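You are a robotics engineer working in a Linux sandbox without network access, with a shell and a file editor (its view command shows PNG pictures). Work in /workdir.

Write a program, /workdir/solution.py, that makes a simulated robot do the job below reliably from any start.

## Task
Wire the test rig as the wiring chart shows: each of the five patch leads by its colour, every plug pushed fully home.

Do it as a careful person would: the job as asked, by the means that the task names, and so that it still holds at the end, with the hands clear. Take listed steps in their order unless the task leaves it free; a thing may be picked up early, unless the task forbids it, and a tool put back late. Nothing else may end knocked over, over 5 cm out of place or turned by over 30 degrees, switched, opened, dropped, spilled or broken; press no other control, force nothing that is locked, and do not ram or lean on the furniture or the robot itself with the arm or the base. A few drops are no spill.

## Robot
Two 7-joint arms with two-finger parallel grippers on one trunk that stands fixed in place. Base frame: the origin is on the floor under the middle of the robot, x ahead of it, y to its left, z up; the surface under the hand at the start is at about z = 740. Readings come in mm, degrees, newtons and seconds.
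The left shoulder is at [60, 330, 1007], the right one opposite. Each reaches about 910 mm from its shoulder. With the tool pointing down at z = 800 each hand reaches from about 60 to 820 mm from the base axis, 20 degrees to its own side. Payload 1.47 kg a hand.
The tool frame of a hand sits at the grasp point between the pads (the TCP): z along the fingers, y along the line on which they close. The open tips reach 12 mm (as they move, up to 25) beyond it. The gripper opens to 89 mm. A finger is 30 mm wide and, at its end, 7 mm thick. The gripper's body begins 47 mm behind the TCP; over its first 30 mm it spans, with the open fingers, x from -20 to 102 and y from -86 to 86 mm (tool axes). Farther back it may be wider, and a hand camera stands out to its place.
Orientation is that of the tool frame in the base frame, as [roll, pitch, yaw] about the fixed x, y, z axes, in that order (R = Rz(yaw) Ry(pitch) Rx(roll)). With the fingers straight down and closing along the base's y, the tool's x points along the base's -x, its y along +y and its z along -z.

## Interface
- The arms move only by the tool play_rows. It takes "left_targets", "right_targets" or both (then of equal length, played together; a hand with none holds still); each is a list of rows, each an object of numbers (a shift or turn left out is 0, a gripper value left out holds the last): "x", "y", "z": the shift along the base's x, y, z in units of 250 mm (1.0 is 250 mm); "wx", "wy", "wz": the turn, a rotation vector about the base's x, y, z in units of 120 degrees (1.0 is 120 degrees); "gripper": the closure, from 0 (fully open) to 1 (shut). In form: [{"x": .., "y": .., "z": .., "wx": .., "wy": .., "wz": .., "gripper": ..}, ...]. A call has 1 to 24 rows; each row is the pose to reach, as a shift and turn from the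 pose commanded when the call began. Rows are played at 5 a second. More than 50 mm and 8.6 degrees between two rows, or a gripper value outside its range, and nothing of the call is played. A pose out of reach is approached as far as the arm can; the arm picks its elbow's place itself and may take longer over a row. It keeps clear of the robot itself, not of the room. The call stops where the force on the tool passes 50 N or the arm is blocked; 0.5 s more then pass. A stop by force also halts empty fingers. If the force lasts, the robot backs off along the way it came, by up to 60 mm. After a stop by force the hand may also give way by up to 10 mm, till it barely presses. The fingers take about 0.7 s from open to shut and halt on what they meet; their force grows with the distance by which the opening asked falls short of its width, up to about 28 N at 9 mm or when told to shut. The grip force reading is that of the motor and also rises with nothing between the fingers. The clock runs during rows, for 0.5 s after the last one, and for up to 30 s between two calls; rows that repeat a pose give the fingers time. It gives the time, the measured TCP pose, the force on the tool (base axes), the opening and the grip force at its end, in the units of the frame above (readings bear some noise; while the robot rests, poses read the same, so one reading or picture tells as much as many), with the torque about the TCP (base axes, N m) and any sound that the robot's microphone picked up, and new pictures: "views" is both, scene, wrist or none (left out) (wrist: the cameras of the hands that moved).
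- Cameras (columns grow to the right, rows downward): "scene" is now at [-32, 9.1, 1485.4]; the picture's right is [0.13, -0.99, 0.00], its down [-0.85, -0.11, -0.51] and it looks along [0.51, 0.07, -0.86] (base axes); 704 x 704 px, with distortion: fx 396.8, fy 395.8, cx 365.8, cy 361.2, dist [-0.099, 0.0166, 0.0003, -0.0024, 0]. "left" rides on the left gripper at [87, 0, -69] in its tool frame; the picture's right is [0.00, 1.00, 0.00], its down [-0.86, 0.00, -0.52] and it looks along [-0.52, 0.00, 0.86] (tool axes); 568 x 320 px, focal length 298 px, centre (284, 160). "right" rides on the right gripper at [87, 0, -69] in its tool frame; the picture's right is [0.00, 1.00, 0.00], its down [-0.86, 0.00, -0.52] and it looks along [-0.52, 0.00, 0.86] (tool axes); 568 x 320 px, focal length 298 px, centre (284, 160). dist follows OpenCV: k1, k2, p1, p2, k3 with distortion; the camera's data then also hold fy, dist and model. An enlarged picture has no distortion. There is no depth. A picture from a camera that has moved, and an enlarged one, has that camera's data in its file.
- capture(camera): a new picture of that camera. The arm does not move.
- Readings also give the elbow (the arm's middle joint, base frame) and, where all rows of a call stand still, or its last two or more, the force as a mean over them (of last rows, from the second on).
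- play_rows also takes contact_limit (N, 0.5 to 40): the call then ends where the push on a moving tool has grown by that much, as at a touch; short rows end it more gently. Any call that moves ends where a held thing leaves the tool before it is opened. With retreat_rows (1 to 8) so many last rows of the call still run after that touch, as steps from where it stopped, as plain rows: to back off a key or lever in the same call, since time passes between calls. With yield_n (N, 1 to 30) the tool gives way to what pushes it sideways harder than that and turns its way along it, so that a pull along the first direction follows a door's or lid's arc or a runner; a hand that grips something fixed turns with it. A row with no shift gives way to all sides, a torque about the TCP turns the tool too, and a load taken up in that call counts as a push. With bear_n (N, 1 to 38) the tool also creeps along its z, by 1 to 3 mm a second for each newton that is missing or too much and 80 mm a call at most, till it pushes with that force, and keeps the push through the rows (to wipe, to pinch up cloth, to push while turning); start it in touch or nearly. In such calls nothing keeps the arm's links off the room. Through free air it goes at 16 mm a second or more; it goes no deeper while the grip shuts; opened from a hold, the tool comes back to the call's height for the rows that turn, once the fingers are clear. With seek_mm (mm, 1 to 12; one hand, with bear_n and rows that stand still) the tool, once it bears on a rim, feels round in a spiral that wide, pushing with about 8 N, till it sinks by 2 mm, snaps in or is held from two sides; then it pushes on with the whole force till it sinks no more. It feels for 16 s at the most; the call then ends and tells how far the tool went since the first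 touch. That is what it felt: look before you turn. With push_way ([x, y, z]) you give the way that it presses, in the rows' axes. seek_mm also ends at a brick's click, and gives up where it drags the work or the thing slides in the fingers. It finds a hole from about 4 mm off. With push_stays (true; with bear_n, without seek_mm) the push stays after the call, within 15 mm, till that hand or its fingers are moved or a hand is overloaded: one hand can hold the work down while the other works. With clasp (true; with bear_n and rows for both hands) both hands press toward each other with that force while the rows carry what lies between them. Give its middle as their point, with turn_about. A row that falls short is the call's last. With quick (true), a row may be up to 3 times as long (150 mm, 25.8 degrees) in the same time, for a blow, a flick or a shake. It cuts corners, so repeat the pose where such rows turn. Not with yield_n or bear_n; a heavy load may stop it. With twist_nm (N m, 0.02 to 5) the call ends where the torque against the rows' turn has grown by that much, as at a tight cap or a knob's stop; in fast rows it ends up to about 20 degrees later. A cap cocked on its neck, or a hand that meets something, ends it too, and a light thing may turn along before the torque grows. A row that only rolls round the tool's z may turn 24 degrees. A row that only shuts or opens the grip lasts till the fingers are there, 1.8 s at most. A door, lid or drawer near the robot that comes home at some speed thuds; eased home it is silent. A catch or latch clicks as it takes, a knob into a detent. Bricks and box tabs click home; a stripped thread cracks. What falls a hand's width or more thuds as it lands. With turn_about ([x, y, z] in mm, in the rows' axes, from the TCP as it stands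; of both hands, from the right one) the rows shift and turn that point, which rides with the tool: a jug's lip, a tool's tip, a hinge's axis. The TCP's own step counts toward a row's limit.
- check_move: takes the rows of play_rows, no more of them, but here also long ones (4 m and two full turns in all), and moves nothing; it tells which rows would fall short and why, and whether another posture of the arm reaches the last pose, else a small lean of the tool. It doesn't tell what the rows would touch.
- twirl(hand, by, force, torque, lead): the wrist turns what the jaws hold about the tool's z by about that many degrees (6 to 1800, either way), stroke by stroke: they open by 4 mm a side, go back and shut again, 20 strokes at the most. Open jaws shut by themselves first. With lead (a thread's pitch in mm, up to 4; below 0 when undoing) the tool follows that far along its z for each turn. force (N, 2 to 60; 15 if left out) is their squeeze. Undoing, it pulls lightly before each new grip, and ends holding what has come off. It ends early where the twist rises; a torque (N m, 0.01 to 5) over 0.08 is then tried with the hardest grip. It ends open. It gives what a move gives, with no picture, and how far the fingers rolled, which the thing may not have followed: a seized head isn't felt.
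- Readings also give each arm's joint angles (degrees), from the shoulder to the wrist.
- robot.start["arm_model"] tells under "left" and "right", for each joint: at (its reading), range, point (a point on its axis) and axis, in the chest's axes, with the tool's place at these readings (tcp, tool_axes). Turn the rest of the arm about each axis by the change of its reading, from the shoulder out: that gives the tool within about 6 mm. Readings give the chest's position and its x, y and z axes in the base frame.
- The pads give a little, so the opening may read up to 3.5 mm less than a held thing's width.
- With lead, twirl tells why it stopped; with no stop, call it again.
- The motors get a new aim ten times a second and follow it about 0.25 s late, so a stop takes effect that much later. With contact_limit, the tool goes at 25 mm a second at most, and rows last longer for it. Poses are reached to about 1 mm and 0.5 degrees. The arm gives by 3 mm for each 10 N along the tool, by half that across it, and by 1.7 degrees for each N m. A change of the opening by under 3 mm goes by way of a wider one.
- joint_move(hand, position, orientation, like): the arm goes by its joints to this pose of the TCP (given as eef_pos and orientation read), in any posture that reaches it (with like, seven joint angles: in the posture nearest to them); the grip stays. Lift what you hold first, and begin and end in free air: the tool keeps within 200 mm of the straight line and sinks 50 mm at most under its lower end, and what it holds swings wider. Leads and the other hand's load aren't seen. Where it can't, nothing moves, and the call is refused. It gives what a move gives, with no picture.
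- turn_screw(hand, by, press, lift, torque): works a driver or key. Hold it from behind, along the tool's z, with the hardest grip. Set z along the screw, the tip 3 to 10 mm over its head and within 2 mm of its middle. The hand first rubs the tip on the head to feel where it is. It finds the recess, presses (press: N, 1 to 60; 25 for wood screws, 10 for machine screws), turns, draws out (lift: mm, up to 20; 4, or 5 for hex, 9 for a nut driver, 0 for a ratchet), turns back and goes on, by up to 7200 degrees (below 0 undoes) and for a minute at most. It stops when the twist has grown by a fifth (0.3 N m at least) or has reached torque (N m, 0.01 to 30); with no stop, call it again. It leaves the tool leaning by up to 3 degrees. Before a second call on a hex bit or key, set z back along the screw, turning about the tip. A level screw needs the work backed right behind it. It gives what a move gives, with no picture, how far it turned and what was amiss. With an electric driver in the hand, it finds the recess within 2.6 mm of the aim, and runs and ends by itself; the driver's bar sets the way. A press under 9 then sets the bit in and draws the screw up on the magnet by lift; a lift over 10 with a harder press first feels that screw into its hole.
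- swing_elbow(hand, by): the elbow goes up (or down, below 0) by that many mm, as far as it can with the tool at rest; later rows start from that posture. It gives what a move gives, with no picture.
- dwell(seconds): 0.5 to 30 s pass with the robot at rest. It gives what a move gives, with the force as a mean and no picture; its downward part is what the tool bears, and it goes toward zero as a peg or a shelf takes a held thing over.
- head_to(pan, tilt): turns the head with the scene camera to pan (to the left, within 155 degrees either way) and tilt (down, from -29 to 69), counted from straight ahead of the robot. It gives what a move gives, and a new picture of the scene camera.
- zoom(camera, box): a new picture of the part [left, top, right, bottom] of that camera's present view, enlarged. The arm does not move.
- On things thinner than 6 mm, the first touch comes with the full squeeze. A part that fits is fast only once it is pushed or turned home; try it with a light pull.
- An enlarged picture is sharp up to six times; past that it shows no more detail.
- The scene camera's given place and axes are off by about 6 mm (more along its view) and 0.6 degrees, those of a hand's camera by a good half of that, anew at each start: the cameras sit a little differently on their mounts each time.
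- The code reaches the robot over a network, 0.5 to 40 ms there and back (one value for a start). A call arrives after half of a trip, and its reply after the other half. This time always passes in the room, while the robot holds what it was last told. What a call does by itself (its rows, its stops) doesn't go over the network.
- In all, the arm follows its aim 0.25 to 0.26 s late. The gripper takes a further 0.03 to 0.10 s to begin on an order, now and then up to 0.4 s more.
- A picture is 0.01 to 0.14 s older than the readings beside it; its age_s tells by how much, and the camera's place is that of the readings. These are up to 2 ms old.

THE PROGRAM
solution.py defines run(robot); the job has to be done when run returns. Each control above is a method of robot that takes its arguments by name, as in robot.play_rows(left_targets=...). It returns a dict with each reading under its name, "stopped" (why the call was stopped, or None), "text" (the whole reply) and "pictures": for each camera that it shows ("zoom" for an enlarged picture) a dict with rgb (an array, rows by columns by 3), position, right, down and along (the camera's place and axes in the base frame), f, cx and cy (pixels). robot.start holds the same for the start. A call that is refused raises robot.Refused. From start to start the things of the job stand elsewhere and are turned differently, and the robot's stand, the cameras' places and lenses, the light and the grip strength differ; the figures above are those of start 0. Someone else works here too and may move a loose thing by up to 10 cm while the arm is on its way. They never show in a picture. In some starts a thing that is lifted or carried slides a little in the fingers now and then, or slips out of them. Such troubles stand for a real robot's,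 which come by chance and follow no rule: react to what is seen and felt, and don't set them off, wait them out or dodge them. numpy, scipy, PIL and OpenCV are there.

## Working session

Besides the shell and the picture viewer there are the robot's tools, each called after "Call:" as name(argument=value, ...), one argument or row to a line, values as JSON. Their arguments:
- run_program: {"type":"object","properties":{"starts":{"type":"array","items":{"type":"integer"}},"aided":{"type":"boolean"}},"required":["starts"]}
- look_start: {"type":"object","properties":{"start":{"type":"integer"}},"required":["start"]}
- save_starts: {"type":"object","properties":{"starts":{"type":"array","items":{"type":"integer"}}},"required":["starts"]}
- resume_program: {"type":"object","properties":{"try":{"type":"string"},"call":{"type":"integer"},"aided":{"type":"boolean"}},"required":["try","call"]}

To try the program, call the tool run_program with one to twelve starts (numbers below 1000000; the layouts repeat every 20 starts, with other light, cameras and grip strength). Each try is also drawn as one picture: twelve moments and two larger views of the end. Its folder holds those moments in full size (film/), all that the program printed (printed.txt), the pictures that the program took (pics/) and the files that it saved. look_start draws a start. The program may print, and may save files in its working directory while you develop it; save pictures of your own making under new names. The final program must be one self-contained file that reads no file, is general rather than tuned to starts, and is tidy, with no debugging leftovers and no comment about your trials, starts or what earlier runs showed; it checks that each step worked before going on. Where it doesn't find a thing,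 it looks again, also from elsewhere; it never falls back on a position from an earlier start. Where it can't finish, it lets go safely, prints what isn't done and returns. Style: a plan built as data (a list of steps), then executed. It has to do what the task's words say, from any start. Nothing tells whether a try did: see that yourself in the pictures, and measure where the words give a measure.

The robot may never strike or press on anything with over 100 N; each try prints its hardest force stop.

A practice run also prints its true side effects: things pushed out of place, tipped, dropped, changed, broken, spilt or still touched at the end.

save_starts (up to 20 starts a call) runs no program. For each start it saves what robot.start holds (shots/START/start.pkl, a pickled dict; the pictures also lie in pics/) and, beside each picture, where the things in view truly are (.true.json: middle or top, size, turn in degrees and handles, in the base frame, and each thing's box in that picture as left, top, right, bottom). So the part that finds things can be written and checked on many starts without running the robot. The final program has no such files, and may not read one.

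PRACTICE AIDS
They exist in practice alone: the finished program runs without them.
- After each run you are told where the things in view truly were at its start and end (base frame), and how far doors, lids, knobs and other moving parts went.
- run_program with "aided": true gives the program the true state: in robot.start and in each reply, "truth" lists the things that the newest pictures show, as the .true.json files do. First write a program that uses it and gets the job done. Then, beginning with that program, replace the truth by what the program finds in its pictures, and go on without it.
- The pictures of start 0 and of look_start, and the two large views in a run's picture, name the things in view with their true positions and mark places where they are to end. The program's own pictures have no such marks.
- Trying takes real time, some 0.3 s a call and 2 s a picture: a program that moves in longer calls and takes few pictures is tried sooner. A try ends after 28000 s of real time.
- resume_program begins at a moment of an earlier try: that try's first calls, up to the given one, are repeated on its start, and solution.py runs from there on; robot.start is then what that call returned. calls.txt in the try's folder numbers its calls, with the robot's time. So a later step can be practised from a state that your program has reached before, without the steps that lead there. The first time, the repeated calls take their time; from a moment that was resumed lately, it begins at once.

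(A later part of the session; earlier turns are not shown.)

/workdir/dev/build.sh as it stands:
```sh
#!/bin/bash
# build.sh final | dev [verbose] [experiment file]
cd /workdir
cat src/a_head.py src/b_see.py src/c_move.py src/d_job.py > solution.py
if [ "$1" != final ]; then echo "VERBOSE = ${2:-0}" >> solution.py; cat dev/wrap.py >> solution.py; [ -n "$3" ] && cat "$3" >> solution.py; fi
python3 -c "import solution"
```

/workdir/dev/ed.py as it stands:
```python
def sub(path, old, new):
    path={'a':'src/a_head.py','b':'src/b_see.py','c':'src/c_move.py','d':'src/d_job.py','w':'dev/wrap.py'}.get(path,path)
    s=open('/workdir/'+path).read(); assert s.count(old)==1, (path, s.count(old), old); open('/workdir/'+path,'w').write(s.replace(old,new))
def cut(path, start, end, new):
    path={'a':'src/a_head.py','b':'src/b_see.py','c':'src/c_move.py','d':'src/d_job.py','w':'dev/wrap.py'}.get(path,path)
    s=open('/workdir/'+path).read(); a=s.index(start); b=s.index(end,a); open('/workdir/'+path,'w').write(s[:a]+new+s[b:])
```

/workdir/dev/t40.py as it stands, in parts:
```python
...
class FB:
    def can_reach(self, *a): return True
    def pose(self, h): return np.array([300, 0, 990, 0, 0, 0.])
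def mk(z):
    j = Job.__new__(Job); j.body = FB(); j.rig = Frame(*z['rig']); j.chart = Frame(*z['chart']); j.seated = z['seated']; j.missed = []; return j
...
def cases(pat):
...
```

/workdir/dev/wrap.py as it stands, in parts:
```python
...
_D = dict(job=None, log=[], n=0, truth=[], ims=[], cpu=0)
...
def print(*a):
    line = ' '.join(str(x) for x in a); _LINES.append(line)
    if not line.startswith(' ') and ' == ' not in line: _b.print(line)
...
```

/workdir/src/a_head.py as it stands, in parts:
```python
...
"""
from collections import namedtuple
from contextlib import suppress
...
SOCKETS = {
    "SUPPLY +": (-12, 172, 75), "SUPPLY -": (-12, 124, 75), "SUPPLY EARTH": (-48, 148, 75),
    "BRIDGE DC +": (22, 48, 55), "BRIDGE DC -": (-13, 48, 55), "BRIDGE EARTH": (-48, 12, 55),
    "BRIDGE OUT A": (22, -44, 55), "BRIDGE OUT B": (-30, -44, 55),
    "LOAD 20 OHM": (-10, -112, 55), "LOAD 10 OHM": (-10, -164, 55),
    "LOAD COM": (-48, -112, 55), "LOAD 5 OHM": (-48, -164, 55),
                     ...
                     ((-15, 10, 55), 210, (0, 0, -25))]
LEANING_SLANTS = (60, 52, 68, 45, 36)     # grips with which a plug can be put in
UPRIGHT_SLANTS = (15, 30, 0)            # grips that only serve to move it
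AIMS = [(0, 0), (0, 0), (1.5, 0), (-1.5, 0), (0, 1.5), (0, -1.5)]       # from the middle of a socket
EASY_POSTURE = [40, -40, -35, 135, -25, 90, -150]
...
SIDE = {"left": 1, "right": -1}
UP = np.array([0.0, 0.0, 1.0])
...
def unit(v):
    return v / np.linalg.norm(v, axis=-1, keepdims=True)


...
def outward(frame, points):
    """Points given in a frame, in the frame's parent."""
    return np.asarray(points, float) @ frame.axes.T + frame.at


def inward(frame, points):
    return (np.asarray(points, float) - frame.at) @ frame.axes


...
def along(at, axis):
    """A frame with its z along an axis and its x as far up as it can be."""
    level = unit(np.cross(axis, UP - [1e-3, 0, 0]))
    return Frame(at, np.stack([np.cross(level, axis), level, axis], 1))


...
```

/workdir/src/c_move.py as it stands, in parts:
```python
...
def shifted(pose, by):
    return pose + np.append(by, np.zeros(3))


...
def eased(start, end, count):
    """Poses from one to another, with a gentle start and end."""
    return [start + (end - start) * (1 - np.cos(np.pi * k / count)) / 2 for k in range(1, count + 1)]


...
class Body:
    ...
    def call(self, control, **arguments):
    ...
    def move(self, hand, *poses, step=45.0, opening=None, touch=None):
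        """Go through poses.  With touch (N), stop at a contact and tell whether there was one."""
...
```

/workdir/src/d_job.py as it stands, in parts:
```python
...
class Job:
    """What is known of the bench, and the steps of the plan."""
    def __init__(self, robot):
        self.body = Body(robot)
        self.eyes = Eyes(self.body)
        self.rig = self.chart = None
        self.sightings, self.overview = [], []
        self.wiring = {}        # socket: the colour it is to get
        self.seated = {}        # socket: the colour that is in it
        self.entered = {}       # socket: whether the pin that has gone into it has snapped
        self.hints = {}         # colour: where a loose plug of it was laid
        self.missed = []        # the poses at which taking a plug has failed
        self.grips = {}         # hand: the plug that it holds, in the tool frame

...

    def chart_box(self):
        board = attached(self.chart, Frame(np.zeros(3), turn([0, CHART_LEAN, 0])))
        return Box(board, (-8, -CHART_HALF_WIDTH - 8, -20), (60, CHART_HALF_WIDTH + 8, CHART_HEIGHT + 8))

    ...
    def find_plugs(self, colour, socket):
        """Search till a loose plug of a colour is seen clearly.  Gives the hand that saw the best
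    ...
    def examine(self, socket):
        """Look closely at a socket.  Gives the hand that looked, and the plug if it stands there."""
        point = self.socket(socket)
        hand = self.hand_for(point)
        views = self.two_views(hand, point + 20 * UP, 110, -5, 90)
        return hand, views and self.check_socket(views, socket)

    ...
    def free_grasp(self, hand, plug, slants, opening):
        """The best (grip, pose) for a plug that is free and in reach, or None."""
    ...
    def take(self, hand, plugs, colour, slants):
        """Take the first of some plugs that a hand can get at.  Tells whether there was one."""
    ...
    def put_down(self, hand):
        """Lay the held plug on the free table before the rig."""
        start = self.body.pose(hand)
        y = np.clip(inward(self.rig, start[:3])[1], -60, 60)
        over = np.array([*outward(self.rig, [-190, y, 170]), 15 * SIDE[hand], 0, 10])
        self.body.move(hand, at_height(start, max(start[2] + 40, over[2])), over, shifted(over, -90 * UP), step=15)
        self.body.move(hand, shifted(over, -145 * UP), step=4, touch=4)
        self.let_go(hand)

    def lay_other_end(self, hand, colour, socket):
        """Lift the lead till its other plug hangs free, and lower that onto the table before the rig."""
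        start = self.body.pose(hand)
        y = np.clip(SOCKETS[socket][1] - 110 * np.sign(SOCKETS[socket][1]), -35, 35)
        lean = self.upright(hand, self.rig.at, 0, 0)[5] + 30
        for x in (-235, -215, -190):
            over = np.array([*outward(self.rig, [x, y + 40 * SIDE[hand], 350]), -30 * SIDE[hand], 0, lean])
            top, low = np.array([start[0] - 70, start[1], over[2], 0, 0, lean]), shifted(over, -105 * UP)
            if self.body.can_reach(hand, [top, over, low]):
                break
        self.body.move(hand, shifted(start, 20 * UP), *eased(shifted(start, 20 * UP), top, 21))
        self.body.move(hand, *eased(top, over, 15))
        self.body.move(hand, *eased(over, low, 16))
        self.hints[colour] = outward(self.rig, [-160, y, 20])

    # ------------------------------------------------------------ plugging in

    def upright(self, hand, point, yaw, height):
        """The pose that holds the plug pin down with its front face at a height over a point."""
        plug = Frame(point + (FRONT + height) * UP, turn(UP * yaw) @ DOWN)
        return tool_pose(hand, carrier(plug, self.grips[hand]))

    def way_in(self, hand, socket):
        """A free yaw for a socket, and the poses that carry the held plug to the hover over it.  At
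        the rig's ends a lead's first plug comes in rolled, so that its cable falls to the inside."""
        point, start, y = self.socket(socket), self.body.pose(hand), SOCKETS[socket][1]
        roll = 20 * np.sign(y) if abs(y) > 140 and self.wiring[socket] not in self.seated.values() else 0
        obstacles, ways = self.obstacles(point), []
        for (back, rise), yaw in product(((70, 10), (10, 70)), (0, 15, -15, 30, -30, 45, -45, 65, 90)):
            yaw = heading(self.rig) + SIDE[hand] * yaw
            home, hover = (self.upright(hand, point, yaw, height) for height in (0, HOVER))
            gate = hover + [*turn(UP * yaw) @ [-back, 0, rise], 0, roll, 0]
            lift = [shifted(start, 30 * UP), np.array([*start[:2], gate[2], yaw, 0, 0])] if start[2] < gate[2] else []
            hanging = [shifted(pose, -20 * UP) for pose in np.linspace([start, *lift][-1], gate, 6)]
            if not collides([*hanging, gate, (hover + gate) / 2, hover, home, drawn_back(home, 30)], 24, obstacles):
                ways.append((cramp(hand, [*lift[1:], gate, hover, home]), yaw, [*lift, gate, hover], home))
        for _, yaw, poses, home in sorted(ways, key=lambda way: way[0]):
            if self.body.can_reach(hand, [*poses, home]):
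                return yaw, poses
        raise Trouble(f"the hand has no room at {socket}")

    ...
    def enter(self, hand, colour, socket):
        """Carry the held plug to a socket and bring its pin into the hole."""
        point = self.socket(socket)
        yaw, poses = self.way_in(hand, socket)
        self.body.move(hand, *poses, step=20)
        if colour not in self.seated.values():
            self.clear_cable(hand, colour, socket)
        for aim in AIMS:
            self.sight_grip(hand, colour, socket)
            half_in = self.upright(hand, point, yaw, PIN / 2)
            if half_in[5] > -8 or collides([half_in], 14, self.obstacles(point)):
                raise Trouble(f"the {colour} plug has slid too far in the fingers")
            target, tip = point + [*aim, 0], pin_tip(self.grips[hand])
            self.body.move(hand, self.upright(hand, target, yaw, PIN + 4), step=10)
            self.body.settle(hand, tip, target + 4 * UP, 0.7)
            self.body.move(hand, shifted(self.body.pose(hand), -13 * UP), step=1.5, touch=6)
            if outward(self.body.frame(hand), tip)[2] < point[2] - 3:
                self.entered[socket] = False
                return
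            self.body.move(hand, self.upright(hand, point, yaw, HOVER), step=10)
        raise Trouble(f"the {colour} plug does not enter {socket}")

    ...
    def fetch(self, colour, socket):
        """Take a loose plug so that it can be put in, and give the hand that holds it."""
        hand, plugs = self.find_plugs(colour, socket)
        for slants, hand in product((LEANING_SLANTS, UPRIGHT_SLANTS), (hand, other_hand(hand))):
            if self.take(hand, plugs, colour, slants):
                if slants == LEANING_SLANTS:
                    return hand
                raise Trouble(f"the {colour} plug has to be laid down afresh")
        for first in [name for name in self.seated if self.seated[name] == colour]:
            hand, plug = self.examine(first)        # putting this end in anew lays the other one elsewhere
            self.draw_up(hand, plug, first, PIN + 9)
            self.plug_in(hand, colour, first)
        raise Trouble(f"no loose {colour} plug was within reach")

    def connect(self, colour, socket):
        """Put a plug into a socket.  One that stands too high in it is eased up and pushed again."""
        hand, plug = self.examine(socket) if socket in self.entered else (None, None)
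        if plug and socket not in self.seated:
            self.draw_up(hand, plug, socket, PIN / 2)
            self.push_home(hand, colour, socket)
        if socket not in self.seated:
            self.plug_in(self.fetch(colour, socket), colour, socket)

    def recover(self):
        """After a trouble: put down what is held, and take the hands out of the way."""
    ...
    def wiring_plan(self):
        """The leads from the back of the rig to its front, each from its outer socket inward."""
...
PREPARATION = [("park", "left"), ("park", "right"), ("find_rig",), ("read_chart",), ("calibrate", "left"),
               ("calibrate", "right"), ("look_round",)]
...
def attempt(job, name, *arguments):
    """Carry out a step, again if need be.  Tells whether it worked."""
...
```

```bash
cd /workdir; for d in runs/036_*; do echo $d; grep "trace\|closed" $d/dev.txt | cut -c1-170; done
```

```text
runs/036_start153
  closed right pose [402.0, -257.0, 773.0, -2.0, 0.0, 63.0] nominal [-8.2  0.  25.3] held [-7.5  0.  25. ] w 13.2 true [([380.0, -256.0, 752.0], -93.0, 90)]
  trace yellow 2 [-236.0, -74.0, 350.0] [([-174.0, -27.0, 253.0], None), ([-186.0, 13.0, 81.0], 10), ([-228.0, -70.0, 320.0], 28)]
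  trace yellow 3 [-235.0, -75.0, 244.0] [([-140.0, -43.0, 175.0], None), ([-165.0, -10.0, 23.0], 32), ([-228.0, -71.0, 214.0], 28)]
  trace yellow end [([0.0, -101.0, 91.0], None), ([-116.0, -62.0, 19.0], 48), ([-10.0, -164.0, 66.0], 0)]
  closed left pose [387.0, 451.0, 771.0, 8.0, -0.0, 63.0] nominal [-8.2  0.  25.3] held [-9.9  0.  25.7] w 12.8 true [([364.0, 448.0, 752.0], -82.0, 90)]
  trace red 2 [-235.0, 74.0, 348.0] [([-165.0, 59.0, 252.0], None), ([-152.0, 109.0, 83.0], 16), ([-227.0, 70.0, 319.0], 28)]
  trace red 3 [-235.0, 75.0, 246.0] [([-154.0, 20.0, 176.0], None), ([-149.0, 62.0, 23.0], 32), ([-227.0, 71.0, 216.0], 28)]
  trace red end [([-16.0, 115.0, 101.0], None), ([-136.0, 82.0, 18.0], 49), ([-11.0, 172.0, 86.0], 0)]
  closed left pose [396.0, 375.0, 772.0, 8.0, -0.0, 60.0] nominal [-8.2  0.  25.3] held [-7.  -0.  25.5] w 12.8 true [([375.0, 372.0, 752.0], -82.0, 90)]
  trace black 2 [-234.0, 54.0, 351.0] [([-147.0, 22.0, 234.0], None), ([-124.0, 64.0, 61.0], 14), ([-224.0, 48.0, 318.0], 48)]
  trace black 3 [-236.0, 54.0, 244.0] [([-144.0, -25.0, 161.0], None), ([-127.0, 21.0, 19.0], 46), ([-226.0, 49.0, 212.0], 48)]
  trace black end [([-5.0, 57.0, 102.0], None), ([-119.0, 20.0, 17.0], 53), ([-12.0, 124.0, 86.0], 1)]
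  closed right pose [402.0, -333.0, 772.0, -2.0, 0.0, 63.0] nominal [-8.2  0.  25.3] held [-7.8 -0.  25.2] w 13.0 true [([379.0, -331.0, 752.0], -92.0, 90)]
  trace blue 2 [-236.0, -41.0, 350.0] [([-165.0, -36.0, 254.0], None), ([-154.0, -61.0, 78.0], 13), ([-229.0, -37.0, 320.0], 27)]
  trace blue 3 [-234.0, -42.0, 244.0] [([-143.0, 8.0, 175.0], None), ([-156.0, -1.0, 22.0], 36), ([-228.0, -38.0, 214.0], 27)]
  trace blue end [([-19.0, -72.0, 88.0], None), ([-130.0, -43.0, 17.0], 53), ([-48.0, -111.0, 66.0], 0)]
  closed left pose [401.0, 340.0, 772.0, 8.0, -0.0, 60.0] nominal [-8.2  0.  25.3] held [-6.7  0.  25. ] w 12.8 true [([380.0, 336.0, 752.0], -82.0, 90)]
  trace green 2 [-235.0, 76.0, 349.0] [([-173.0, 28.0, 250.0], None), ([-229.0, 72.0, 321.0], 30), ([-186.0, -12.0, 76.0], 11)]
  trace green 3 [-234.0, 75.0, 246.0] [([-139.0, 44.0, 176.0], None), ([-229.0, 72.0, 217.0], 30), ([-163.0, 13.0, 23.0], 33)]
  trace green end [([-37.0, 99.0, 102.0], None), ([-47.0, 148.0, 86.0], 1), ([-147.0, 52.0, 17.0], 51)]
runs/036_start168
  closed right pose [375.0, -256.0, 773.0, -11.0, 0.0, 61.0] nominal [-8.2  0.  25.3] held [-8.7  0.  24.6] w 12.9 true [([354.0, -253.0, 752.0], -101.0, 90)]
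  trace yellow 2 [-234.0, -74.0, 350.0] [([-162.0, -40.0, 249.0], None), ([-164.0, -22.0, 72.0], 4), ([-228.0, -71.0, 323.0], 35)]
  trace yellow 3 [-235.0, -75.0, 244.0] [([-161.0, -41.0, 163.0], None), ([-221.0, -33.0, 14.0], 34), ([-228.0, -71.0, 217.0], 35)]
  trace yellow end [([-9.0, -108.0, 83.0], None), ([-137.0, -63.0, 12.0], 69), ([-10.0, -164.0, 67.0], 1)]
  closed left pose [379.0, 441.0, 772.0, -0.0, 0.0, 62.0] nominal [-8.2  0.  25.3] held [-8.1  0.  24.4] w 13.3 true [([357.0, 441.0, 752.0], -91.0, 90)]
  trace red 2 [-236.0, 75.0, 350.0] [([-180.0, 46.0, 248.0], None), ([-177.0, 75.0, 71.0], 10), ([-230.0, 71.0, 322.0], 30)]
  trace red 3 [-235.0, 76.0, 245.0] [([-143.0, 12.0, 178.0], None), ([-132.0, -27.0, 23.0], 37), ([-229.0, 72.0, 218.0], 30)]
  trace red end [([-12.0, 108.0, 86.0], None), ([-136.0, 52.0, 10.0], 72), ([-12.0, 171.0, 87.0], 0)]
  closed left pose [378.0, 365.0, 772.0, -0.0, 0.0, 62.0] nominal [-8.2  0.  25.3] held [-8.   0.  25.8] w 13.3 true [([357.0, 364.0, 752.0], -90.0, 90)]
  trace black 2 [-236.0, 53.0, 350.0] [([-184.0, 23.0, 249.0], None), ([-193.0, 52.0, 73.0], 13), ([-230.0, 49.0, 322.0], 29)]
  trace black 3 [-234.0, 55.0, 245.0] [([-151.0, -4.0, 175.0], None), ([-160.0, 28.0, 23.0], 36), ([-228.0, 51.0, 217.0], 29)]
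  trace black end [([-18.0, 89.0, 84.0], None), ([-143.0, 36.0, 14.0], 62), ([-11.0, 123.0, 87.0], 1)]
  closed right pose [361.0, -331.0, 772.0, -12.0, 0.0, 63.0] nominal [-8.2  0.  25.3] held [-8.9  0.  25. ] w 13.0 true [([340.0, -327.0, 752.0], -101.0, 90)]
  trace blue 2 [-235.0, -42.0, 351.0] [([-154.0, -34.0, 257.0], None), ([-131.0, -51.0, 81.0], 11), ([-227.0, -38.0, 323.0], 28)]
  trace blue 3 [-234.0, -42.0, 245.0] [([-138.0, 5.0, 180.0], None), ([-146.0, 0.0, 24.0], 31), ([-226.0, -38.0, 218.0], 28)]
  trace blue end [([-19.0, -66.0, 90.0], None), ([-126.0, -24.0, 18.0], 53), ([-47.0, -112.0, 67.0], 0)]
  closed left pose [377.0, 329.0, 772.0, 1.0, -0.0, 60.0] nominal [-8.2  0.  25.3] held [-8.1  0.  25.3] w 12.4 true [([357.0, 329.0, 752.0], -90.0, 90)]
  trace green 2 [-236.0, 75.0, 350.0] [([-179.0, 51.0, 247.0], None), ([-230.0, 71.0, 322.0], 31), ([-199.0, 49.0, 68.0], 10)]
  trace green 3 [-234.0, 75.0, 246.0] [([-135.0, 40.0, 187.0], None), ([-228.0, 71.0, 219.0], 30), ([-131.0, 21.0, 28.0], 1)]
  trace green end [([-20.0, 97.0, 107.0], None), ([-47.0, 148.0, 87.0], 0), ([-118.0, 38.0, 18.0], 52)]
runs/036_start173
  closed right pose [401.0, -257.0, 773.0, -1.0, 0.0, 62.0] nominal [-8.2  0.  25.3] held [-8.5 -0.  25.5] w 13.5 true [([380.0, -256.0, 752.0], -91.0, 90)]
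  trace yellow 2 [-235.0, -74.0, 351.0] [([-174.0, -22.0, 256.0], None), ([-190.0, 23.0, 85.0], 12), ([-227.0, -70.0, 322.0], 28)]
  trace yellow 3 [-235.0, -76.0, 245.0] [([-141.0, -38.0, 177.0], None), ([-167.0, -5.0, 25.0], 31), ([-227.0, -71.0, 217.0], 28)]
  trace yellow end [([-10.0, -108.0, 84.0], None), ([-137.0, -61.0, 13.0], 66), ([-10.0, -164.0, 67.0], 0)]
  closed left pose [385.0, 451.0, 772.0, 7.0, -0.0, 60.0] nominal [-8.2  0.  25.3] held [-8.4  0.  25. ] w 13.3 true [([365.0, 448.0, 752.0], -82.0, 90)]
  trace red 2 [-236.0, 74.0, 349.0] [([-158.0, 55.0, 255.0], None), ([-131.0, 101.0, 87.0], 15), ([-230.0, 70.0, 322.0], 31)]
  trace red 3 [-234.0, 76.0, 245.0] [([-153.0, 17.0, 177.0], None), ([-141.0, 57.0, 25.0], 30), ([-228.0, 72.0, 218.0], 31)]
  trace red end [([8.0, 111.0, 86.0], None), ([-108.0, 77.0, 10.0], 80), ([-11.0, 172.0, 87.0], 1)]
  closed left pose [395.0, 375.0, 772.0, 7.0, -0.0, 60.0] nominal [-8.2  0.  25.3] held [-8.6  0.  25.6] w 13.1 true [([375.0, 372.0, 752.0], -82.0, 90)]
  trace black 2 [-235.0, 53.0, 350.0] [([-159.0, 30.0, 243.0], None), ([-144.0, 76.0, 71.0], 15), ([-226.0, 48.0, 321.0], 38)]
  trace black 3 [-235.0, 54.0, 246.0] [([-149.0, -13.0, 169.0], None), ([-141.0, 32.0, 22.0], 40), ([-226.0, 50.0, 216.0], 38)]
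  trace black end [([-1.0, 84.0, 90.0], None), ([-120.0, 47.0, 18.0], 52), ([-11.0, 124.0, 87.0], 1)]
  closed right pose [400.0, -333.0, 773.0, -2.0, 0.0, 61.0] nominal [-8.2  0.  25.3] held [-8.7  0.  24.9] w 13.2 true [([379.0, -332.0, 752.0], -91.0, 90)]
  trace blue 2 [-235.0, -42.0, 350.0] [([-153.0, -27.0, 255.0], None), ([-128.0, -39.0, 79.0], 10), ([-227.0, -37.0, 322.0], 29)]
  trace blue 3 [-234.0, -43.0, 244.0] [([-131.0, -9.0, 181.0], None), ([-141.0, -4.0, 25.0], 28), ([-227.0, -38.0, 216.0], 29)]
  trace blue end [([-18.0, -68.0, 90.0], None), ([-125.0, -27.0, 18.0], 52), ([-47.0, -112.0, 67.0], 0)]
  closed left pose [401.0, 340.0, 771.0, 8.0, -0.0, 62.0] nominal [-8.2  0.  25.3] held [-7.9 -0.  25.6] w 13.3 true [([380.0, 337.0, 752.0], -82.0, 90)]
  trace green 2 [-234.0, 75.0, 350.0] [([-154.0, 70.0, 255.0], None), ([-229.0, 72.0, 323.0], 28), ([-126.0, 90.0, 78.0], 12)]
  trace green 3 [-234.0, 76.0, 245.0] [([-137.0, 32.0, 181.0], None), ([-229.0, 73.0, 218.0], 28), ([-143.0, 38.0, 24.0], 32)]
  trace green end [([-21.0, 93.0, 105.0], None), ([-47.0, 148.0, 87.0], 0), ([-126.0, 67.0, 18.0], 53)]
runs/036_start177
  closed right pose [369.0, -399.0, 772.0, -1.0, 0.0, 63.0] nominal [-8.2  0.  25.3] held [-8.6 -0.  25. ] w 13.4 true [([347.0, -398.0, 752.0], -91.0, 90)]
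  trace yellow 2 [-236.0, -74.0, 351.0] [([-174.0, -33.0, 255.0], None), ([-190.0, -4.0, 81.0], 9), ([-229.0, -70.0, 323.0], 27)]
  trace yellow 3 [-236.0, -76.0, 244.0] [([-140.0, -29.0, 177.0], None), ([-166.0, -9.0, 25.0], 31), ([-230.0, -72.0, 215.0], 29)]
  trace yellow end [([5.0, -117.0, 92.0], None), ([-111.0, -69.0, 17.0], 56), ([-10.0, -165.0, 67.0], 0)]
  closed left pose [377.0, 293.0, 771.0, 2.0, -0.0, 62.0] nominal [-8.2  0.  25.3] held [-7.9  0.  26.8] w 12.9 true [([356.0, 291.0, 752.0], -88.0, 90)]
  trace red 2 [-235.0, 75.0, 351.0] [([-178.0, 57.0, 249.0], None), ([-180.0, 99.0, 76.0], 14), ([-229.0, 71.0, 322.0], 29)]
  trace red 3 [-235.0, 76.0, 244.0] [([-153.0, 7.0, 186.0], None), ([-127.0, 9.0, 28.0], 1), ([-229.0, 72.0, 215.0], 29)]
  trace red end [([-2.0, 108.0, 99.0], None), ([-114.0, 51.0, 18.0], 52), ([-11.0, 171.0, 87.0], 0)]
  closed left pose [380.0, 217.0, 770.0, 2.0, -0.0, 63.0] nominal [-8.2  0.  25.3] held [-8.1  0.  25.7] w 13.4 true [([358.0, 217.0, 752.0], -89.0, 90)]
  closed left pose [366.0, 208.0, 773.0, -0.0, 0.0, 57.0] nominal [-8.2  0.  25.3] held [-8.   0.  25.3] w 13.1 true [([347.0, 208.0, 752.0], -91.0, 90)]
  closed left pose [355.0, 211.0, 771.0, -14.0, 0.0, 61.0] nominal [-8.2  0.  25.3] held [-8.5 -0.  26.2] w 13.1 true [([335.0, 217.0, 752.0], -105.0, 90)]
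  trace black 2 [-234.0, 54.0, 350.0] [([-169.0, 16.0, 250.0], None), ([-153.0, 31.0, 72.0], 5), ([-228.0, 50.0, 323.0], 29)]
  trace black 3 [-236.0, 53.0, 244.0] [([-150.0, -9.0, 178.0], None), ([-144.0, 20.0, 25.0], 31), ([-230.0, 49.0, 216.0], 29)]
  trace black end [([-11.0, 86.0, 86.0], None), ([-135.0, 37.0, 15.0], 59), ([-11.0, 123.0, 87.0], 0)]
  closed right pose [368.0, -475.0, 772.0, -1.0, 0.0, 61.0] nominal [-8.2  0.  25.3] held [-8.6  0.  26.3] w 13.3 true [([347.0, -475.0, 752.0], -91.0, 90)]
  trace blue 2 [-236.0, -43.0, 351.0] [([-155.0, -31.0, 255.0], None), ([-132.0, -48.0, 79.0], 11), ([-228.0, -38.0, 322.0], 29)]
  trace blue 3 [-234.0, -42.0, 244.0] [([-139.0, 11.0, 177.0], None), ([-147.0, 4.0, 24.0], 34), ([-227.0, -38.0, 215.0], 30)]
  trace blue end [([-17.0, -84.0, 88.0], None), ([-119.0, -27.0, 18.0], 51), ([-48.0, -112.0, 67.0], 0)]
  closed left pose [382.0, 177.0, 771.0, 0.0, -0.0, 61.0] nominal [-8.2  0.  25.3] held [-8.5 -0.  24.8] w 13.2 true [([361.0, 177.0, 752.0], -90.0, 90)]
  trace green 2 [-235.0, 76.0, 351.0] [([-168.0, 57.0, 250.0], None), ([-228.0, 72.0, 324.0], 29), ([-169.0, 57.0, 69.0], 6)]
  trace green 3 [-235.0, 74.0, 244.0] [([-156.0, 42.0, 167.0], None), ([-228.0, 71.0, 217.0], 29), ([-200.0, -10.0, 21.0], 42)]
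  trace green end [([-36.0, 85.0, 92.0], None), ([-48.0, 148.0, 87.0], 0), ([-149.0, 19.0, 14.0], 63)]
```

```bash
cd /workdir; cat > dev/t42.py <<'EOF'
import sys; sys.path.insert(0, '/workdir/dev')
from t40 import *
seen = set()
for d, col, sock, z, plug in cases('runs/035_start17[01]'):
    if col in seen: continue
    seen.add(col); j = mk(z); hand = 'left' if col in ('red', 'black', 'green') else 'right'
    first = np.array(SOCKETS[[k for k, c in j.seated.items() if c == col][0]])
    print(col, first, 'rows x, columns y')
    ys = first[1] * np.array([0.2, 0.4, 0.6, 0.85, 1.0]); print('     ', ys.round())
    for x in (-145, -155, -165, -175, -185, -195):
        row = []
        for y in ys:
            r = []
            for tilt in (90, 80):
                way = unit(np.array([x - first[0], y - first[1], 0.])); e = j.rig.axes @ (way * np.sin(np.radians(tilt)) - UP * np.cos(np.radians(tilt)))
                w = j.free_grasp(hand, along(outward(j.rig, [x, y, 7 if tilt == 90 else 9.5]), e), LEANING_SLANTS, 22 if tilt == 90 else 30)
                r.append(w and round(np.degrees(np.arctan2(w[0].axes[2, 2], w[0].axes[0, 2]))))
            row.append(f"{r[0] or '--'}/{r[1] or '--'}({np.hypot(x - first[0], y - first[1]):.0f})")
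        print(x, *row)
EOF
dev/build.sh final; python3 dev/t42.py
```

```text
yellow [ -10 -164   55] rows x, columns y
      [ -33.  -66.  -98. -139. -164.]
-145 --/52(188) --/45(167) --/45(150) --/45(137) --/45(135)
-155 --/45(196) --/45(175) 36/45(159) 36/45(147) 36/45(145)
-165 36/52(203) 36/52(184) 36/52(168) 36/45(157) 36/45(155)
-175 45/52(211) 36/52(192) 36/52(178) 36/52(167) 36/52(165)
-185 45/60(219) 45/52(201) 36/52(187) 36/52(177) 45/52(175)
-195 45/60(227) 45/60(210) 45/60(196) 45/52(187) 45/52(185)
red [-12 172  75] rows x, columns y
      [ 34.  69. 103. 146. 172.]
-145 --/36(191) --/36(168) --/36(150) --/36(135) --/36(133)
-155 --/45(198) --/36(176) --/36(159) --/36(145) --/36(143)
-165 36/45(206) --/45(185) --/36(168) --/36(155) --/36(153)
-175 36/52(213) 36/45(193) --/45(177) --/45(165) --/45(163)
-185 45/52(221) 36/52(201) 36/45(186) 36/45(175) 36/45(173)
-195 45/60(229) 45/52(210) 36/52(196) 36/52(185) 36/45(183)
black [-12 124  75] rows x, columns y
      [ 25.  50.  74. 105. 124.]
-145 --/36(166) --/36(152) --/36(142) --/36(134) --/36(133)
-155 --/45(174) --/36(161) --/36(151) --/36(144) --/36(143)
-165 36/45(182) --/36(170) --/36(161) --/36(154) --/36(153)
-175 36/52(191) --/45(179) --/45(170) --/45(164) --/45(163)
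-185 36/52(199) 36/45(188) 36/45(180) 36/45(174) 36/45(173)
-195 45/52(208) 36/52(198) 36/52(190) 36/45(184) 36/45(183)
blue [ -48 -112   55] rows x, columns y
      [ -22.  -45.  -67.  -95. -112.]
-145 --/36(132) --/36(118) --/--(107) --/--(98) --/--(97)
-155 --/45(140) --/36(126) --/36(116) --/--(108) --/--(107)
-165 36/45(147) --/45(135) --/36(125) --/36(118) --/36(117)
-175 36/45(155) --/45(144) --/36(135) --/36(128) --/36(127)
-185 36/52(164) 36/45(153) --/45(144) --/45(138) --/45(137)
-195 36/52(172) 36/52(162) 36/45(154) 36/45(148) 36/45(147)
green [-48 148  75] rows x, columns y
      [ 30.  59.  89. 126. 148.]
-145 --/45(153) --/36(132) --/--(114) --/--(100) --/--(97)
-155 --/45(160) --/36(139) --/36(122) --/--(109) --/--(107)
-165 36/45(166) --/36(147) --/36(131) --/--(119) --/36(117)
-175 36/52(174) --/45(155) --/36(140) --/36(129) --/36(127)
-185 36/52(181) 36/45(163) --/36(149) --/36(139) --/36(137)
-195 36/52(189) 36/45(172) --/45(158) --/36(149) --/36(147)
```

```bash
cd /workdir/dev; python3 - <<'EOF'
from ed import *
sub('a', "from collections import namedtuple", "from collections import Counter, namedtuple")
sub('a', """LEANING_SLANTS = (60, 52, 68, 45, 36)     # grips with which a plug can be put in
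UPRIGHT_SLANTS = (15, 30, 0)            # grips that only serve to move it
""", """LEANING_SLANTS = (60, 52, 68, 45, 36, 30)   # grips with which a plug can be put in
UPRIGHT_SLANTS = (15, 0)                    # grips that only serve to move it
""")
sub('d', """        self.hints = {}         # colour: where a loose plug of it was laid
""", """        self.colour = None      # of the lead in work
        self.hints = {}         # colour: where a loose plug of it was laid
        self.lays = Counter()   # colour: how often that was done
""")
sub('d', """    def chart_box(self):""", """    def seated_ends(self, colour):
        return [socket for socket in self.seated if self.seated[socket] == colour]

    def chart_box(self):""")
sub('d', """        \"\"\"Lay the held plug on the free table before the rig.\"\"\"
        start = self.body.pose(hand)
        y = np.clip(inward(self.rig, start[:3])[1], -60, 60)
        over = np.array([*outward(self.rig, [-190, y, 170]), 15 * SIDE[hand], 0, 10])
""", """        \"\"\"Lay the held plug on the free table before the rig, where its cable is not taut.\"\"\"
        start, ends = self.body.pose(hand), self.seated_ends(self.colour)
        y = 0.85 * SOCKETS[ends[0]][1] if ends else np.clip(inward(self.rig, start[:3])[1], -60, 60)
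        over = np.array([*outward(self.rig, [-180, y, 170]), 15 * SIDE[hand], 0, 10])
""")
cut('d', "    def lay_other_end(", "    # ------------------------------------------------------------ plugging in", '''    def lay_other_end(self, hand, colour, socket):
        """Lift the lead till its other plug hangs free, and lower that onto the table before the rig.
        It comes down slowly, so that it touches in the middle of its swing."""
        start = self.body.pose(hand)
        y = np.clip(SOCKETS[socket][1] - 110 * np.sign(SOCKETS[socket][1]), -35, 35)
        lean = self.upright(hand, self.rig.at, 0, 0)[5] + 30
        for x in (-235, -210, -190)[self.lays[colour] % 3:]:
            over = np.array([*outward(self.rig, [x, y + 40 * SIDE[hand], 350]), -30 * SIDE[hand], 0, lean])
            top, low = np.array([start[0] - 70, start[1], over[2], 0, 0, lean]), shifted(over, -105 * UP)
            if self.body.can_reach(hand, [top, over, low]):
                break
        self.body.move(hand, shifted(start, 20 * UP), *eased(shifted(start, 20 * UP), top, 21))
        self.body.move(hand, *eased(top, over, 15), *eased(over, shifted(over, -28 * UP), 7))
        self.body.move(hand, shifted(over, -63 * UP), step=1.6)
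        self.body.move(hand, low, step=6)
        self.hints[colour] = outward(self.rig, [-160, y, 20])
        self.lays[colour] += 1

''')
sub('d', "roll = 20 * np.sign(y) if abs(y) > 140 and self.wiring[socket] not in self.seated.values() else 0", "roll = 20 * np.sign(y) if abs(y) > 140 and not self.seated_ends(self.colour) else 0")
sub('d', """        if colour not in self.seated.values():
            self.clear_cable""", """        if not self.seated_ends(colour):
            self.clear_cable""")
sub('d', """        if colour not in self.seated.values():
            self.lay_other_end""", """        if not self.seated_ends(colour):
            self.lay_other_end""")
sub('d', "for first in [name for name in self.seated if self.seated[name] == colour]:", "for first in self.seated_ends(colour):")
sub('d', """        hand, plug = self.examine(socket) if socket in self.entered else (None, None)
""", """        self.colour = colour
        hand, plug = self.examine(socket) if socket in self.entered else (None, None)
""")
EOF
cd ..; sed -n '/^def cut/,/^$/p' dev/ed.py; grep -n "plugging in" src/d_job.py; cat > dev/e13.py <<'EOF'
def _trace(job, colour, label):
    job.body.call('zoom', camera='scene', box=[0, 0, 704, 704])
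    T = [(inward(job.rig, t['centre']).round(0).tolist(), t.get('tilt')) for t in _D['reply'].get('truth', []) if t['name'] == colour + ' banana plug']
    print('  trace', colour, label, min(T, key=lambda t: t[0][2]) if T else None)
_lay0 = Job.lay_other_end
def _lay(self, hand, colour, socket):
    _lay0(self, hand, colour, socket); _trace(self, colour, 'laid')
Job.lay_other_end = _lay
def experiment(robot):
    global LEANING_SLANTS
    job = _D['job'] = Job(robot); normal = LEANING_SLANTS
    for step in PREPARATION: attempt(job, *step)
    for k, step in enumerate(job.wiring_plan()):
        _, colour, socket = step
        if k % 2:
            job.colour = colour
            try:
                hand, plugs = job.find_plugs(colour, socket)
                print('  trace upright', job.take(hand, plugs, colour, UPRIGHT_SLANTS))
            except Trouble as t: print('trouble', t)
            job.recover(); _trace(job, colour, 'put')
            hand, plugs = job.find_plugs(colour, socket); job.hints[colour] = plugs[0].at if plugs else job.rig.at
            w = plugs and job.free_grasp(hand, plugs[0], normal, 22 if abs(plugs[0].axes[2, 2]) < 0.15 else 30)
            print('  trace would take', w and (round(np.degrees(np.arctan2(w[0].axes[2, 2], w[0].axes[0, 2]))), w[1][3:].round()))
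            LEANING_SLANTS = (30,)
        attempt(job, *step); _trace(job, colour, 'end')
        LEANING_SLANTS = normal
    attempt(job, 'inspect')
EOF
dev/build.sh dev 0 dev/e13.py
```

```text
def cut(path, start, end, new):
    path={'a':'src/a_head.py','b':'src/b_see.py','c':'src/c_move.py','d':'src/d_job.py','w':'dev/wrap.py'}.get(path,path)
    s=open('/workdir/'+path).read(); a=s.index(start); b=s.index(end,a); open('/workdir/'+path,'w').write(s[:a]+new+s[b:])
350:    # ------------------------------------------------------------ plugging in
```

Call:
run_program(
  starts=[179,153,168,177],
  aided=true,
)

```text
start 179: the program ran to its end; ended at 778 s after 568 calls; force stops 0; side effects: none; picture: runs/037_start179/film.png
truly, at the start (base frame, mm): red patch lead middle [412.0, 427.0, 748.0]; red banana plug middle [306.0, 443.0, 751.0], turned -88.0 degrees; red banana plug middle [307.0, 403.0, 751.0], turned -88.0 degrees; black patch lead middle [414.0, 350.0, 748.0]; black banana plug middle [309.0, 367.0, 751.0], turned -88.0 degrees; black banana plug middle [310.0, 327.0, 751.0], turned -88.0 degrees; green patch lead middle [416.0, 274.0, 748.0]; green banana plug middle [311.0, 291.0, 751.0], turned -88.0 degrees; green banana plug middle [312.0, 251.0, 751.0], turned -88.0 degrees; yellow patch lead middle [423.0, -302.0, 748.0]; yellow banana plug middle [323.0, -266.0, 751.0], turned -99.0 degrees; yellow banana plug middle [317.0, -305.0, 751.0], turned -99.0 degrees; blue patch lead middle [411.0, -377.0, 748.0]; blue banana plug middle [311.0, -341.0, 751.0], turned -99.0 degrees; blue banana plug middle [305.0, -380.0, 751.0], turned -99.0 degrees; test rig middle [411.0, -15.0, 783.0], turned -91.0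 degrees
truly, at the end (base frame, mm): red patch lead middle [440.0, 92.0, 907.0]; red banana plug middle [434.0, 33.0, 807.0], turned 90.0 degrees; red banana plug middle [401.0, 157.0, 827.0], turned -91.0 degrees; black patch lead middle [439.0, 90.0, 869.0]; black banana plug middle [399.0, 33.0, 807.0], turned 179.0 degrees; black banana plug middle [400.0, 109.0, 827.0], turned -90.0 degrees; green patch lead middle [404.0, 65.0, 894.0]; green banana plug middle [365.0, 134.0, 827.0], turned -91.0 degrees; green banana plug middle [363.0, -2.0, 807.0], turned -90.0 degrees; yellow patch lead middle [457.0, -136.0, 870.0]; yellow banana plug middle [433.0, -59.0, 807.0], turned 178.0 degrees; yellow banana plug middle [399.0, -179.0, 807.0], turned -106.0 degrees; blue patch lead middle [414.0, -110.0, 880.0]; blue banana plug middle [381.0, -59.0, 807.0], turned 178.0 degrees; blue banana plug middle [362.0, -126.0, 807.0], turned -106.0 degrees; white banana plug middle [299.0, -416.0, 751.0], turned -99.0 degrees
calls 496 pictures 115 cpu 125

start 153: the program ran to its end; ended at 832 s after 612 calls; force stops 0; side effects: none; picture: runs/037_start153/film.png
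truly, at the start (base frame, mm): red patch lead middle [466.0, 482.0, 748.0]; red banana plug middle [359.0, 488.0, 751.0], turned -82.0 degrees; red banana plug middle [364.0, 448.0, 751.0], turned -82.0 degrees; black patch lead middle [476.0, 407.0, 748.0]; black banana plug middle [369.0, 412.0, 751.0], turned -82.0 degrees; black banana plug middle [375.0, 373.0, 751.0], turned -82.0 degrees; green patch lead middle [487.0, 332.0, 748.0]; green banana plug middle [380.0, 337.0, 751.0], turned -82.0 degrees; green banana plug middle [385.0, 298.0, 751.0], turned -82.0 degrees; yellow patch lead middle [485.0, -238.0, 748.0]; yellow banana plug middle [380.0, -216.0, 751.0], turned -91.0 degrees; yellow banana plug middle [380.0, -256.0, 751.0], turned -91.0 degrees; blue patch lead middle [484.0, -314.0, 748.0]; blue banana plug middle [379.0, -292.0, 751.0], turned -91.0 degrees; blue banana plug middle [379.0, -332.0, 751.0], turned -91.0 degrees; test rig middle [459.0, 40.0, 783.0], turned -91.0 degrees
truly, at the end (base frame, mm): red patch lead middle [490.0, 148.0, 909.0]; red banana plug middle [482.0, 87.0, 807.0], turned 90.0 degrees; red banana plug middle [450.0, 212.0, 827.0], turned -92.0 degrees; black patch lead middle [492.0, 133.0, 878.0]; black banana plug middle [447.0, 88.0, 807.0], turned 105.0 degrees; black banana plug middle [449.0, 164.0, 827.0], turned -90.0 degrees; green patch lead middle [451.0, 120.0, 898.0]; green banana plug middle [413.0, 188.0, 827.0], turned -91.0 degrees; green banana plug middle [412.0, 52.0, 807.0], turned -90.0 degrees; yellow patch lead middle [502.0, -72.0, 887.0]; yellow banana plug middle [481.0, -5.0, 807.0], turned -92.0 degrees; yellow banana plug middle [447.0, -124.0, 807.0], turned -91.0 degrees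; blue patch lead middle [462.0, -51.0, 886.0]; blue banana plug middle [429.0, -4.0, 807.0], turned 178.0 degrees; blue banana plug middle [410.0, -72.0, 807.0], turned -91.0 degrees; white banana plug middle [378.0, -368.0, 751.0], turned -91.0 degrees
connect black SUPPLY -: the plug left the fingers
calls 536 pictures 120 cpu 126

start 168: the program ran to its end; ended at 827 s after 589 calls; force stops 0; side effects: none; picture: runs/037_start168/film.png
truly, at the start (base frame, mm): red patch lead middle [462.0, 461.0, 748.0]; red banana plug middle [357.0, 481.0, 751.0], turned -90.0 degrees; red banana plug middle [357.0, 441.0, 751.0], turned -90.0 degrees; black patch lead middle [462.0, 385.0, 748.0]; black banana plug middle [357.0, 405.0, 751.0], turned -90.0 degrees; black banana plug middle [357.0, 365.0, 751.0], turned -90.0 degrees; green patch lead middle [462.0, 309.0, 748.0]; green banana plug middle [357.0, 329.0, 751.0], turned -90.0 degrees; green banana plug middle [357.0, 289.0, 751.0], turned -90.0 degrees; yellow patch lead middle [461.0, -252.0, 748.0]; yellow banana plug middle [362.0, -212.0, 751.0], turned -101.0 degrees; yellow banana plug middle [355.0, -252.0, 751.0], turned -101.0 degrees; blue patch lead middle [447.0, -327.0, 748.0]; blue banana plug middle [348.0, -287.0, 751.0], turned -101.0 degrees; blue banana plug middle [340.0, -326.0, 751.0], turned -101.0 degrees; test rig middle [458.0, 45.0, 783.0], turned -89.0 degrees
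truly, at the end (base frame, mm): red patch lead middle [489.0, 154.0, 905.0]; red banana plug middle [480.0, 93.0, 807.0], turned 107.0 degrees; red banana plug middle [444.0, 217.0, 827.0], turned -90.0 degrees; black patch lead middle [483.0, 152.0, 867.0]; black banana plug middle [445.0, 93.0, 807.0], turned -164.0 degrees; black banana plug middle [445.0, 168.0, 827.0], turned -89.0 degrees; green patch lead middle [449.0, 125.0, 896.0]; green banana plug middle [409.0, 192.0, 827.0], turned -89.0 degrees; green banana plug middle [410.0, 56.0, 807.0], turned -89.0 degrees; yellow patch lead middle [503.0, -65.0, 889.0]; yellow banana plug middle [481.0, 1.0, 807.0], turned -89.0 degrees; yellow banana plug middle [450.0, -120.0, 807.0], turned -90.0 degrees; blue patch lead middle [464.0, -46.0, 884.0]; blue banana plug middle [429.0, 0.0, 807.0], turned -180.0 degrees; blue banana plug middle [412.0, -68.0, 807.0], turned -90.0 degrees; second lead tray middle [416.0, -321.0, 744.0], turned -101.0 degrees
connect black BRIDGE DC -: the black plug has to be laid down afresh
calls 517 pictures 121 cpu 139

start 177: the program ran to its end; ended at 804 s after 573 calls; force stops 0; side effects: none; picture: runs/037_start177/film.png
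truly, at the start (base frame, mm): red patch lead middle [460.0, 315.0, 748.0]; red banana plug middle [354.0, 332.0, 751.0], turned -88.0 degrees; red banana plug middle [356.0, 292.0, 751.0], turned -88.0 degrees; black patch lead middle [463.0, 239.0, 748.0]; black banana plug middle [357.0, 256.0, 751.0], turned -88.0 degrees; black banana plug middle [358.0, 216.0, 751.0], turned -88.0 degrees; green patch lead middle [465.0, 163.0, 748.0]; green banana plug middle [360.0, 180.0, 751.0], turned -88.0 degrees; green banana plug middle [361.0, 140.0, 751.0], turned -88.0 degrees; yellow patch lead middle [452.0, -380.0, 748.0]; yellow banana plug middle [348.0, -359.0, 751.0], turned -90.0 degrees; yellow banana plug middle [347.0, -399.0, 751.0], turned -90.0 degrees; blue patch lead middle [452.0, -456.0, 748.0]; blue banana plug middle [347.0, -435.0, 751.0], turned -90.0 degrees; blue banana plug middle [347.0, -475.0, 751.0], turned -90.0 degrees; first lead tray middle [431.0, 238.0, 744.0], turned -88.0 degrees
truly, at the end (base frame, mm): red patch lead middle [505.0, 15.0, 878.0]; red banana plug middle [482.0, -65.0, 807.0], turned 180.0 degrees; red banana plug middle [451.0, 60.0, 827.0], turned -91.0 degrees; black patch lead middle [489.0, -8.0, 869.0]; black banana plug middle [447.0, -64.0, 807.0], turned 179.0 degrees; black banana plug middle [450.0, 12.0, 827.0], turned -90.0 degrees; green patch lead middle [451.0, -32.0, 898.0]; green banana plug middle [414.0, 37.0, 827.0], turned -90.0 degrees; green banana plug middle [412.0, -99.0, 807.0], turned -91.0 degrees; yellow patch lead middle [504.0, -234.0, 865.0]; yellow banana plug middle [480.0, -157.0, 807.0], turned 163.0 degrees; yellow banana plug middle [446.0, -276.0, 807.0], turned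 -107.0 degrees; blue patch lead middle [458.0, -211.0, 886.0]; blue banana plug middle [428.0, -156.0, 807.0], turned 163.0 degrees; blue banana plug middle [409.0, -223.0, 807.0], turned -121.0 degrees; white banana plug middle [347.0, -511.0, 751.0], turned -90.0 degrees
calls 500 pictures 114 cpu 125
```

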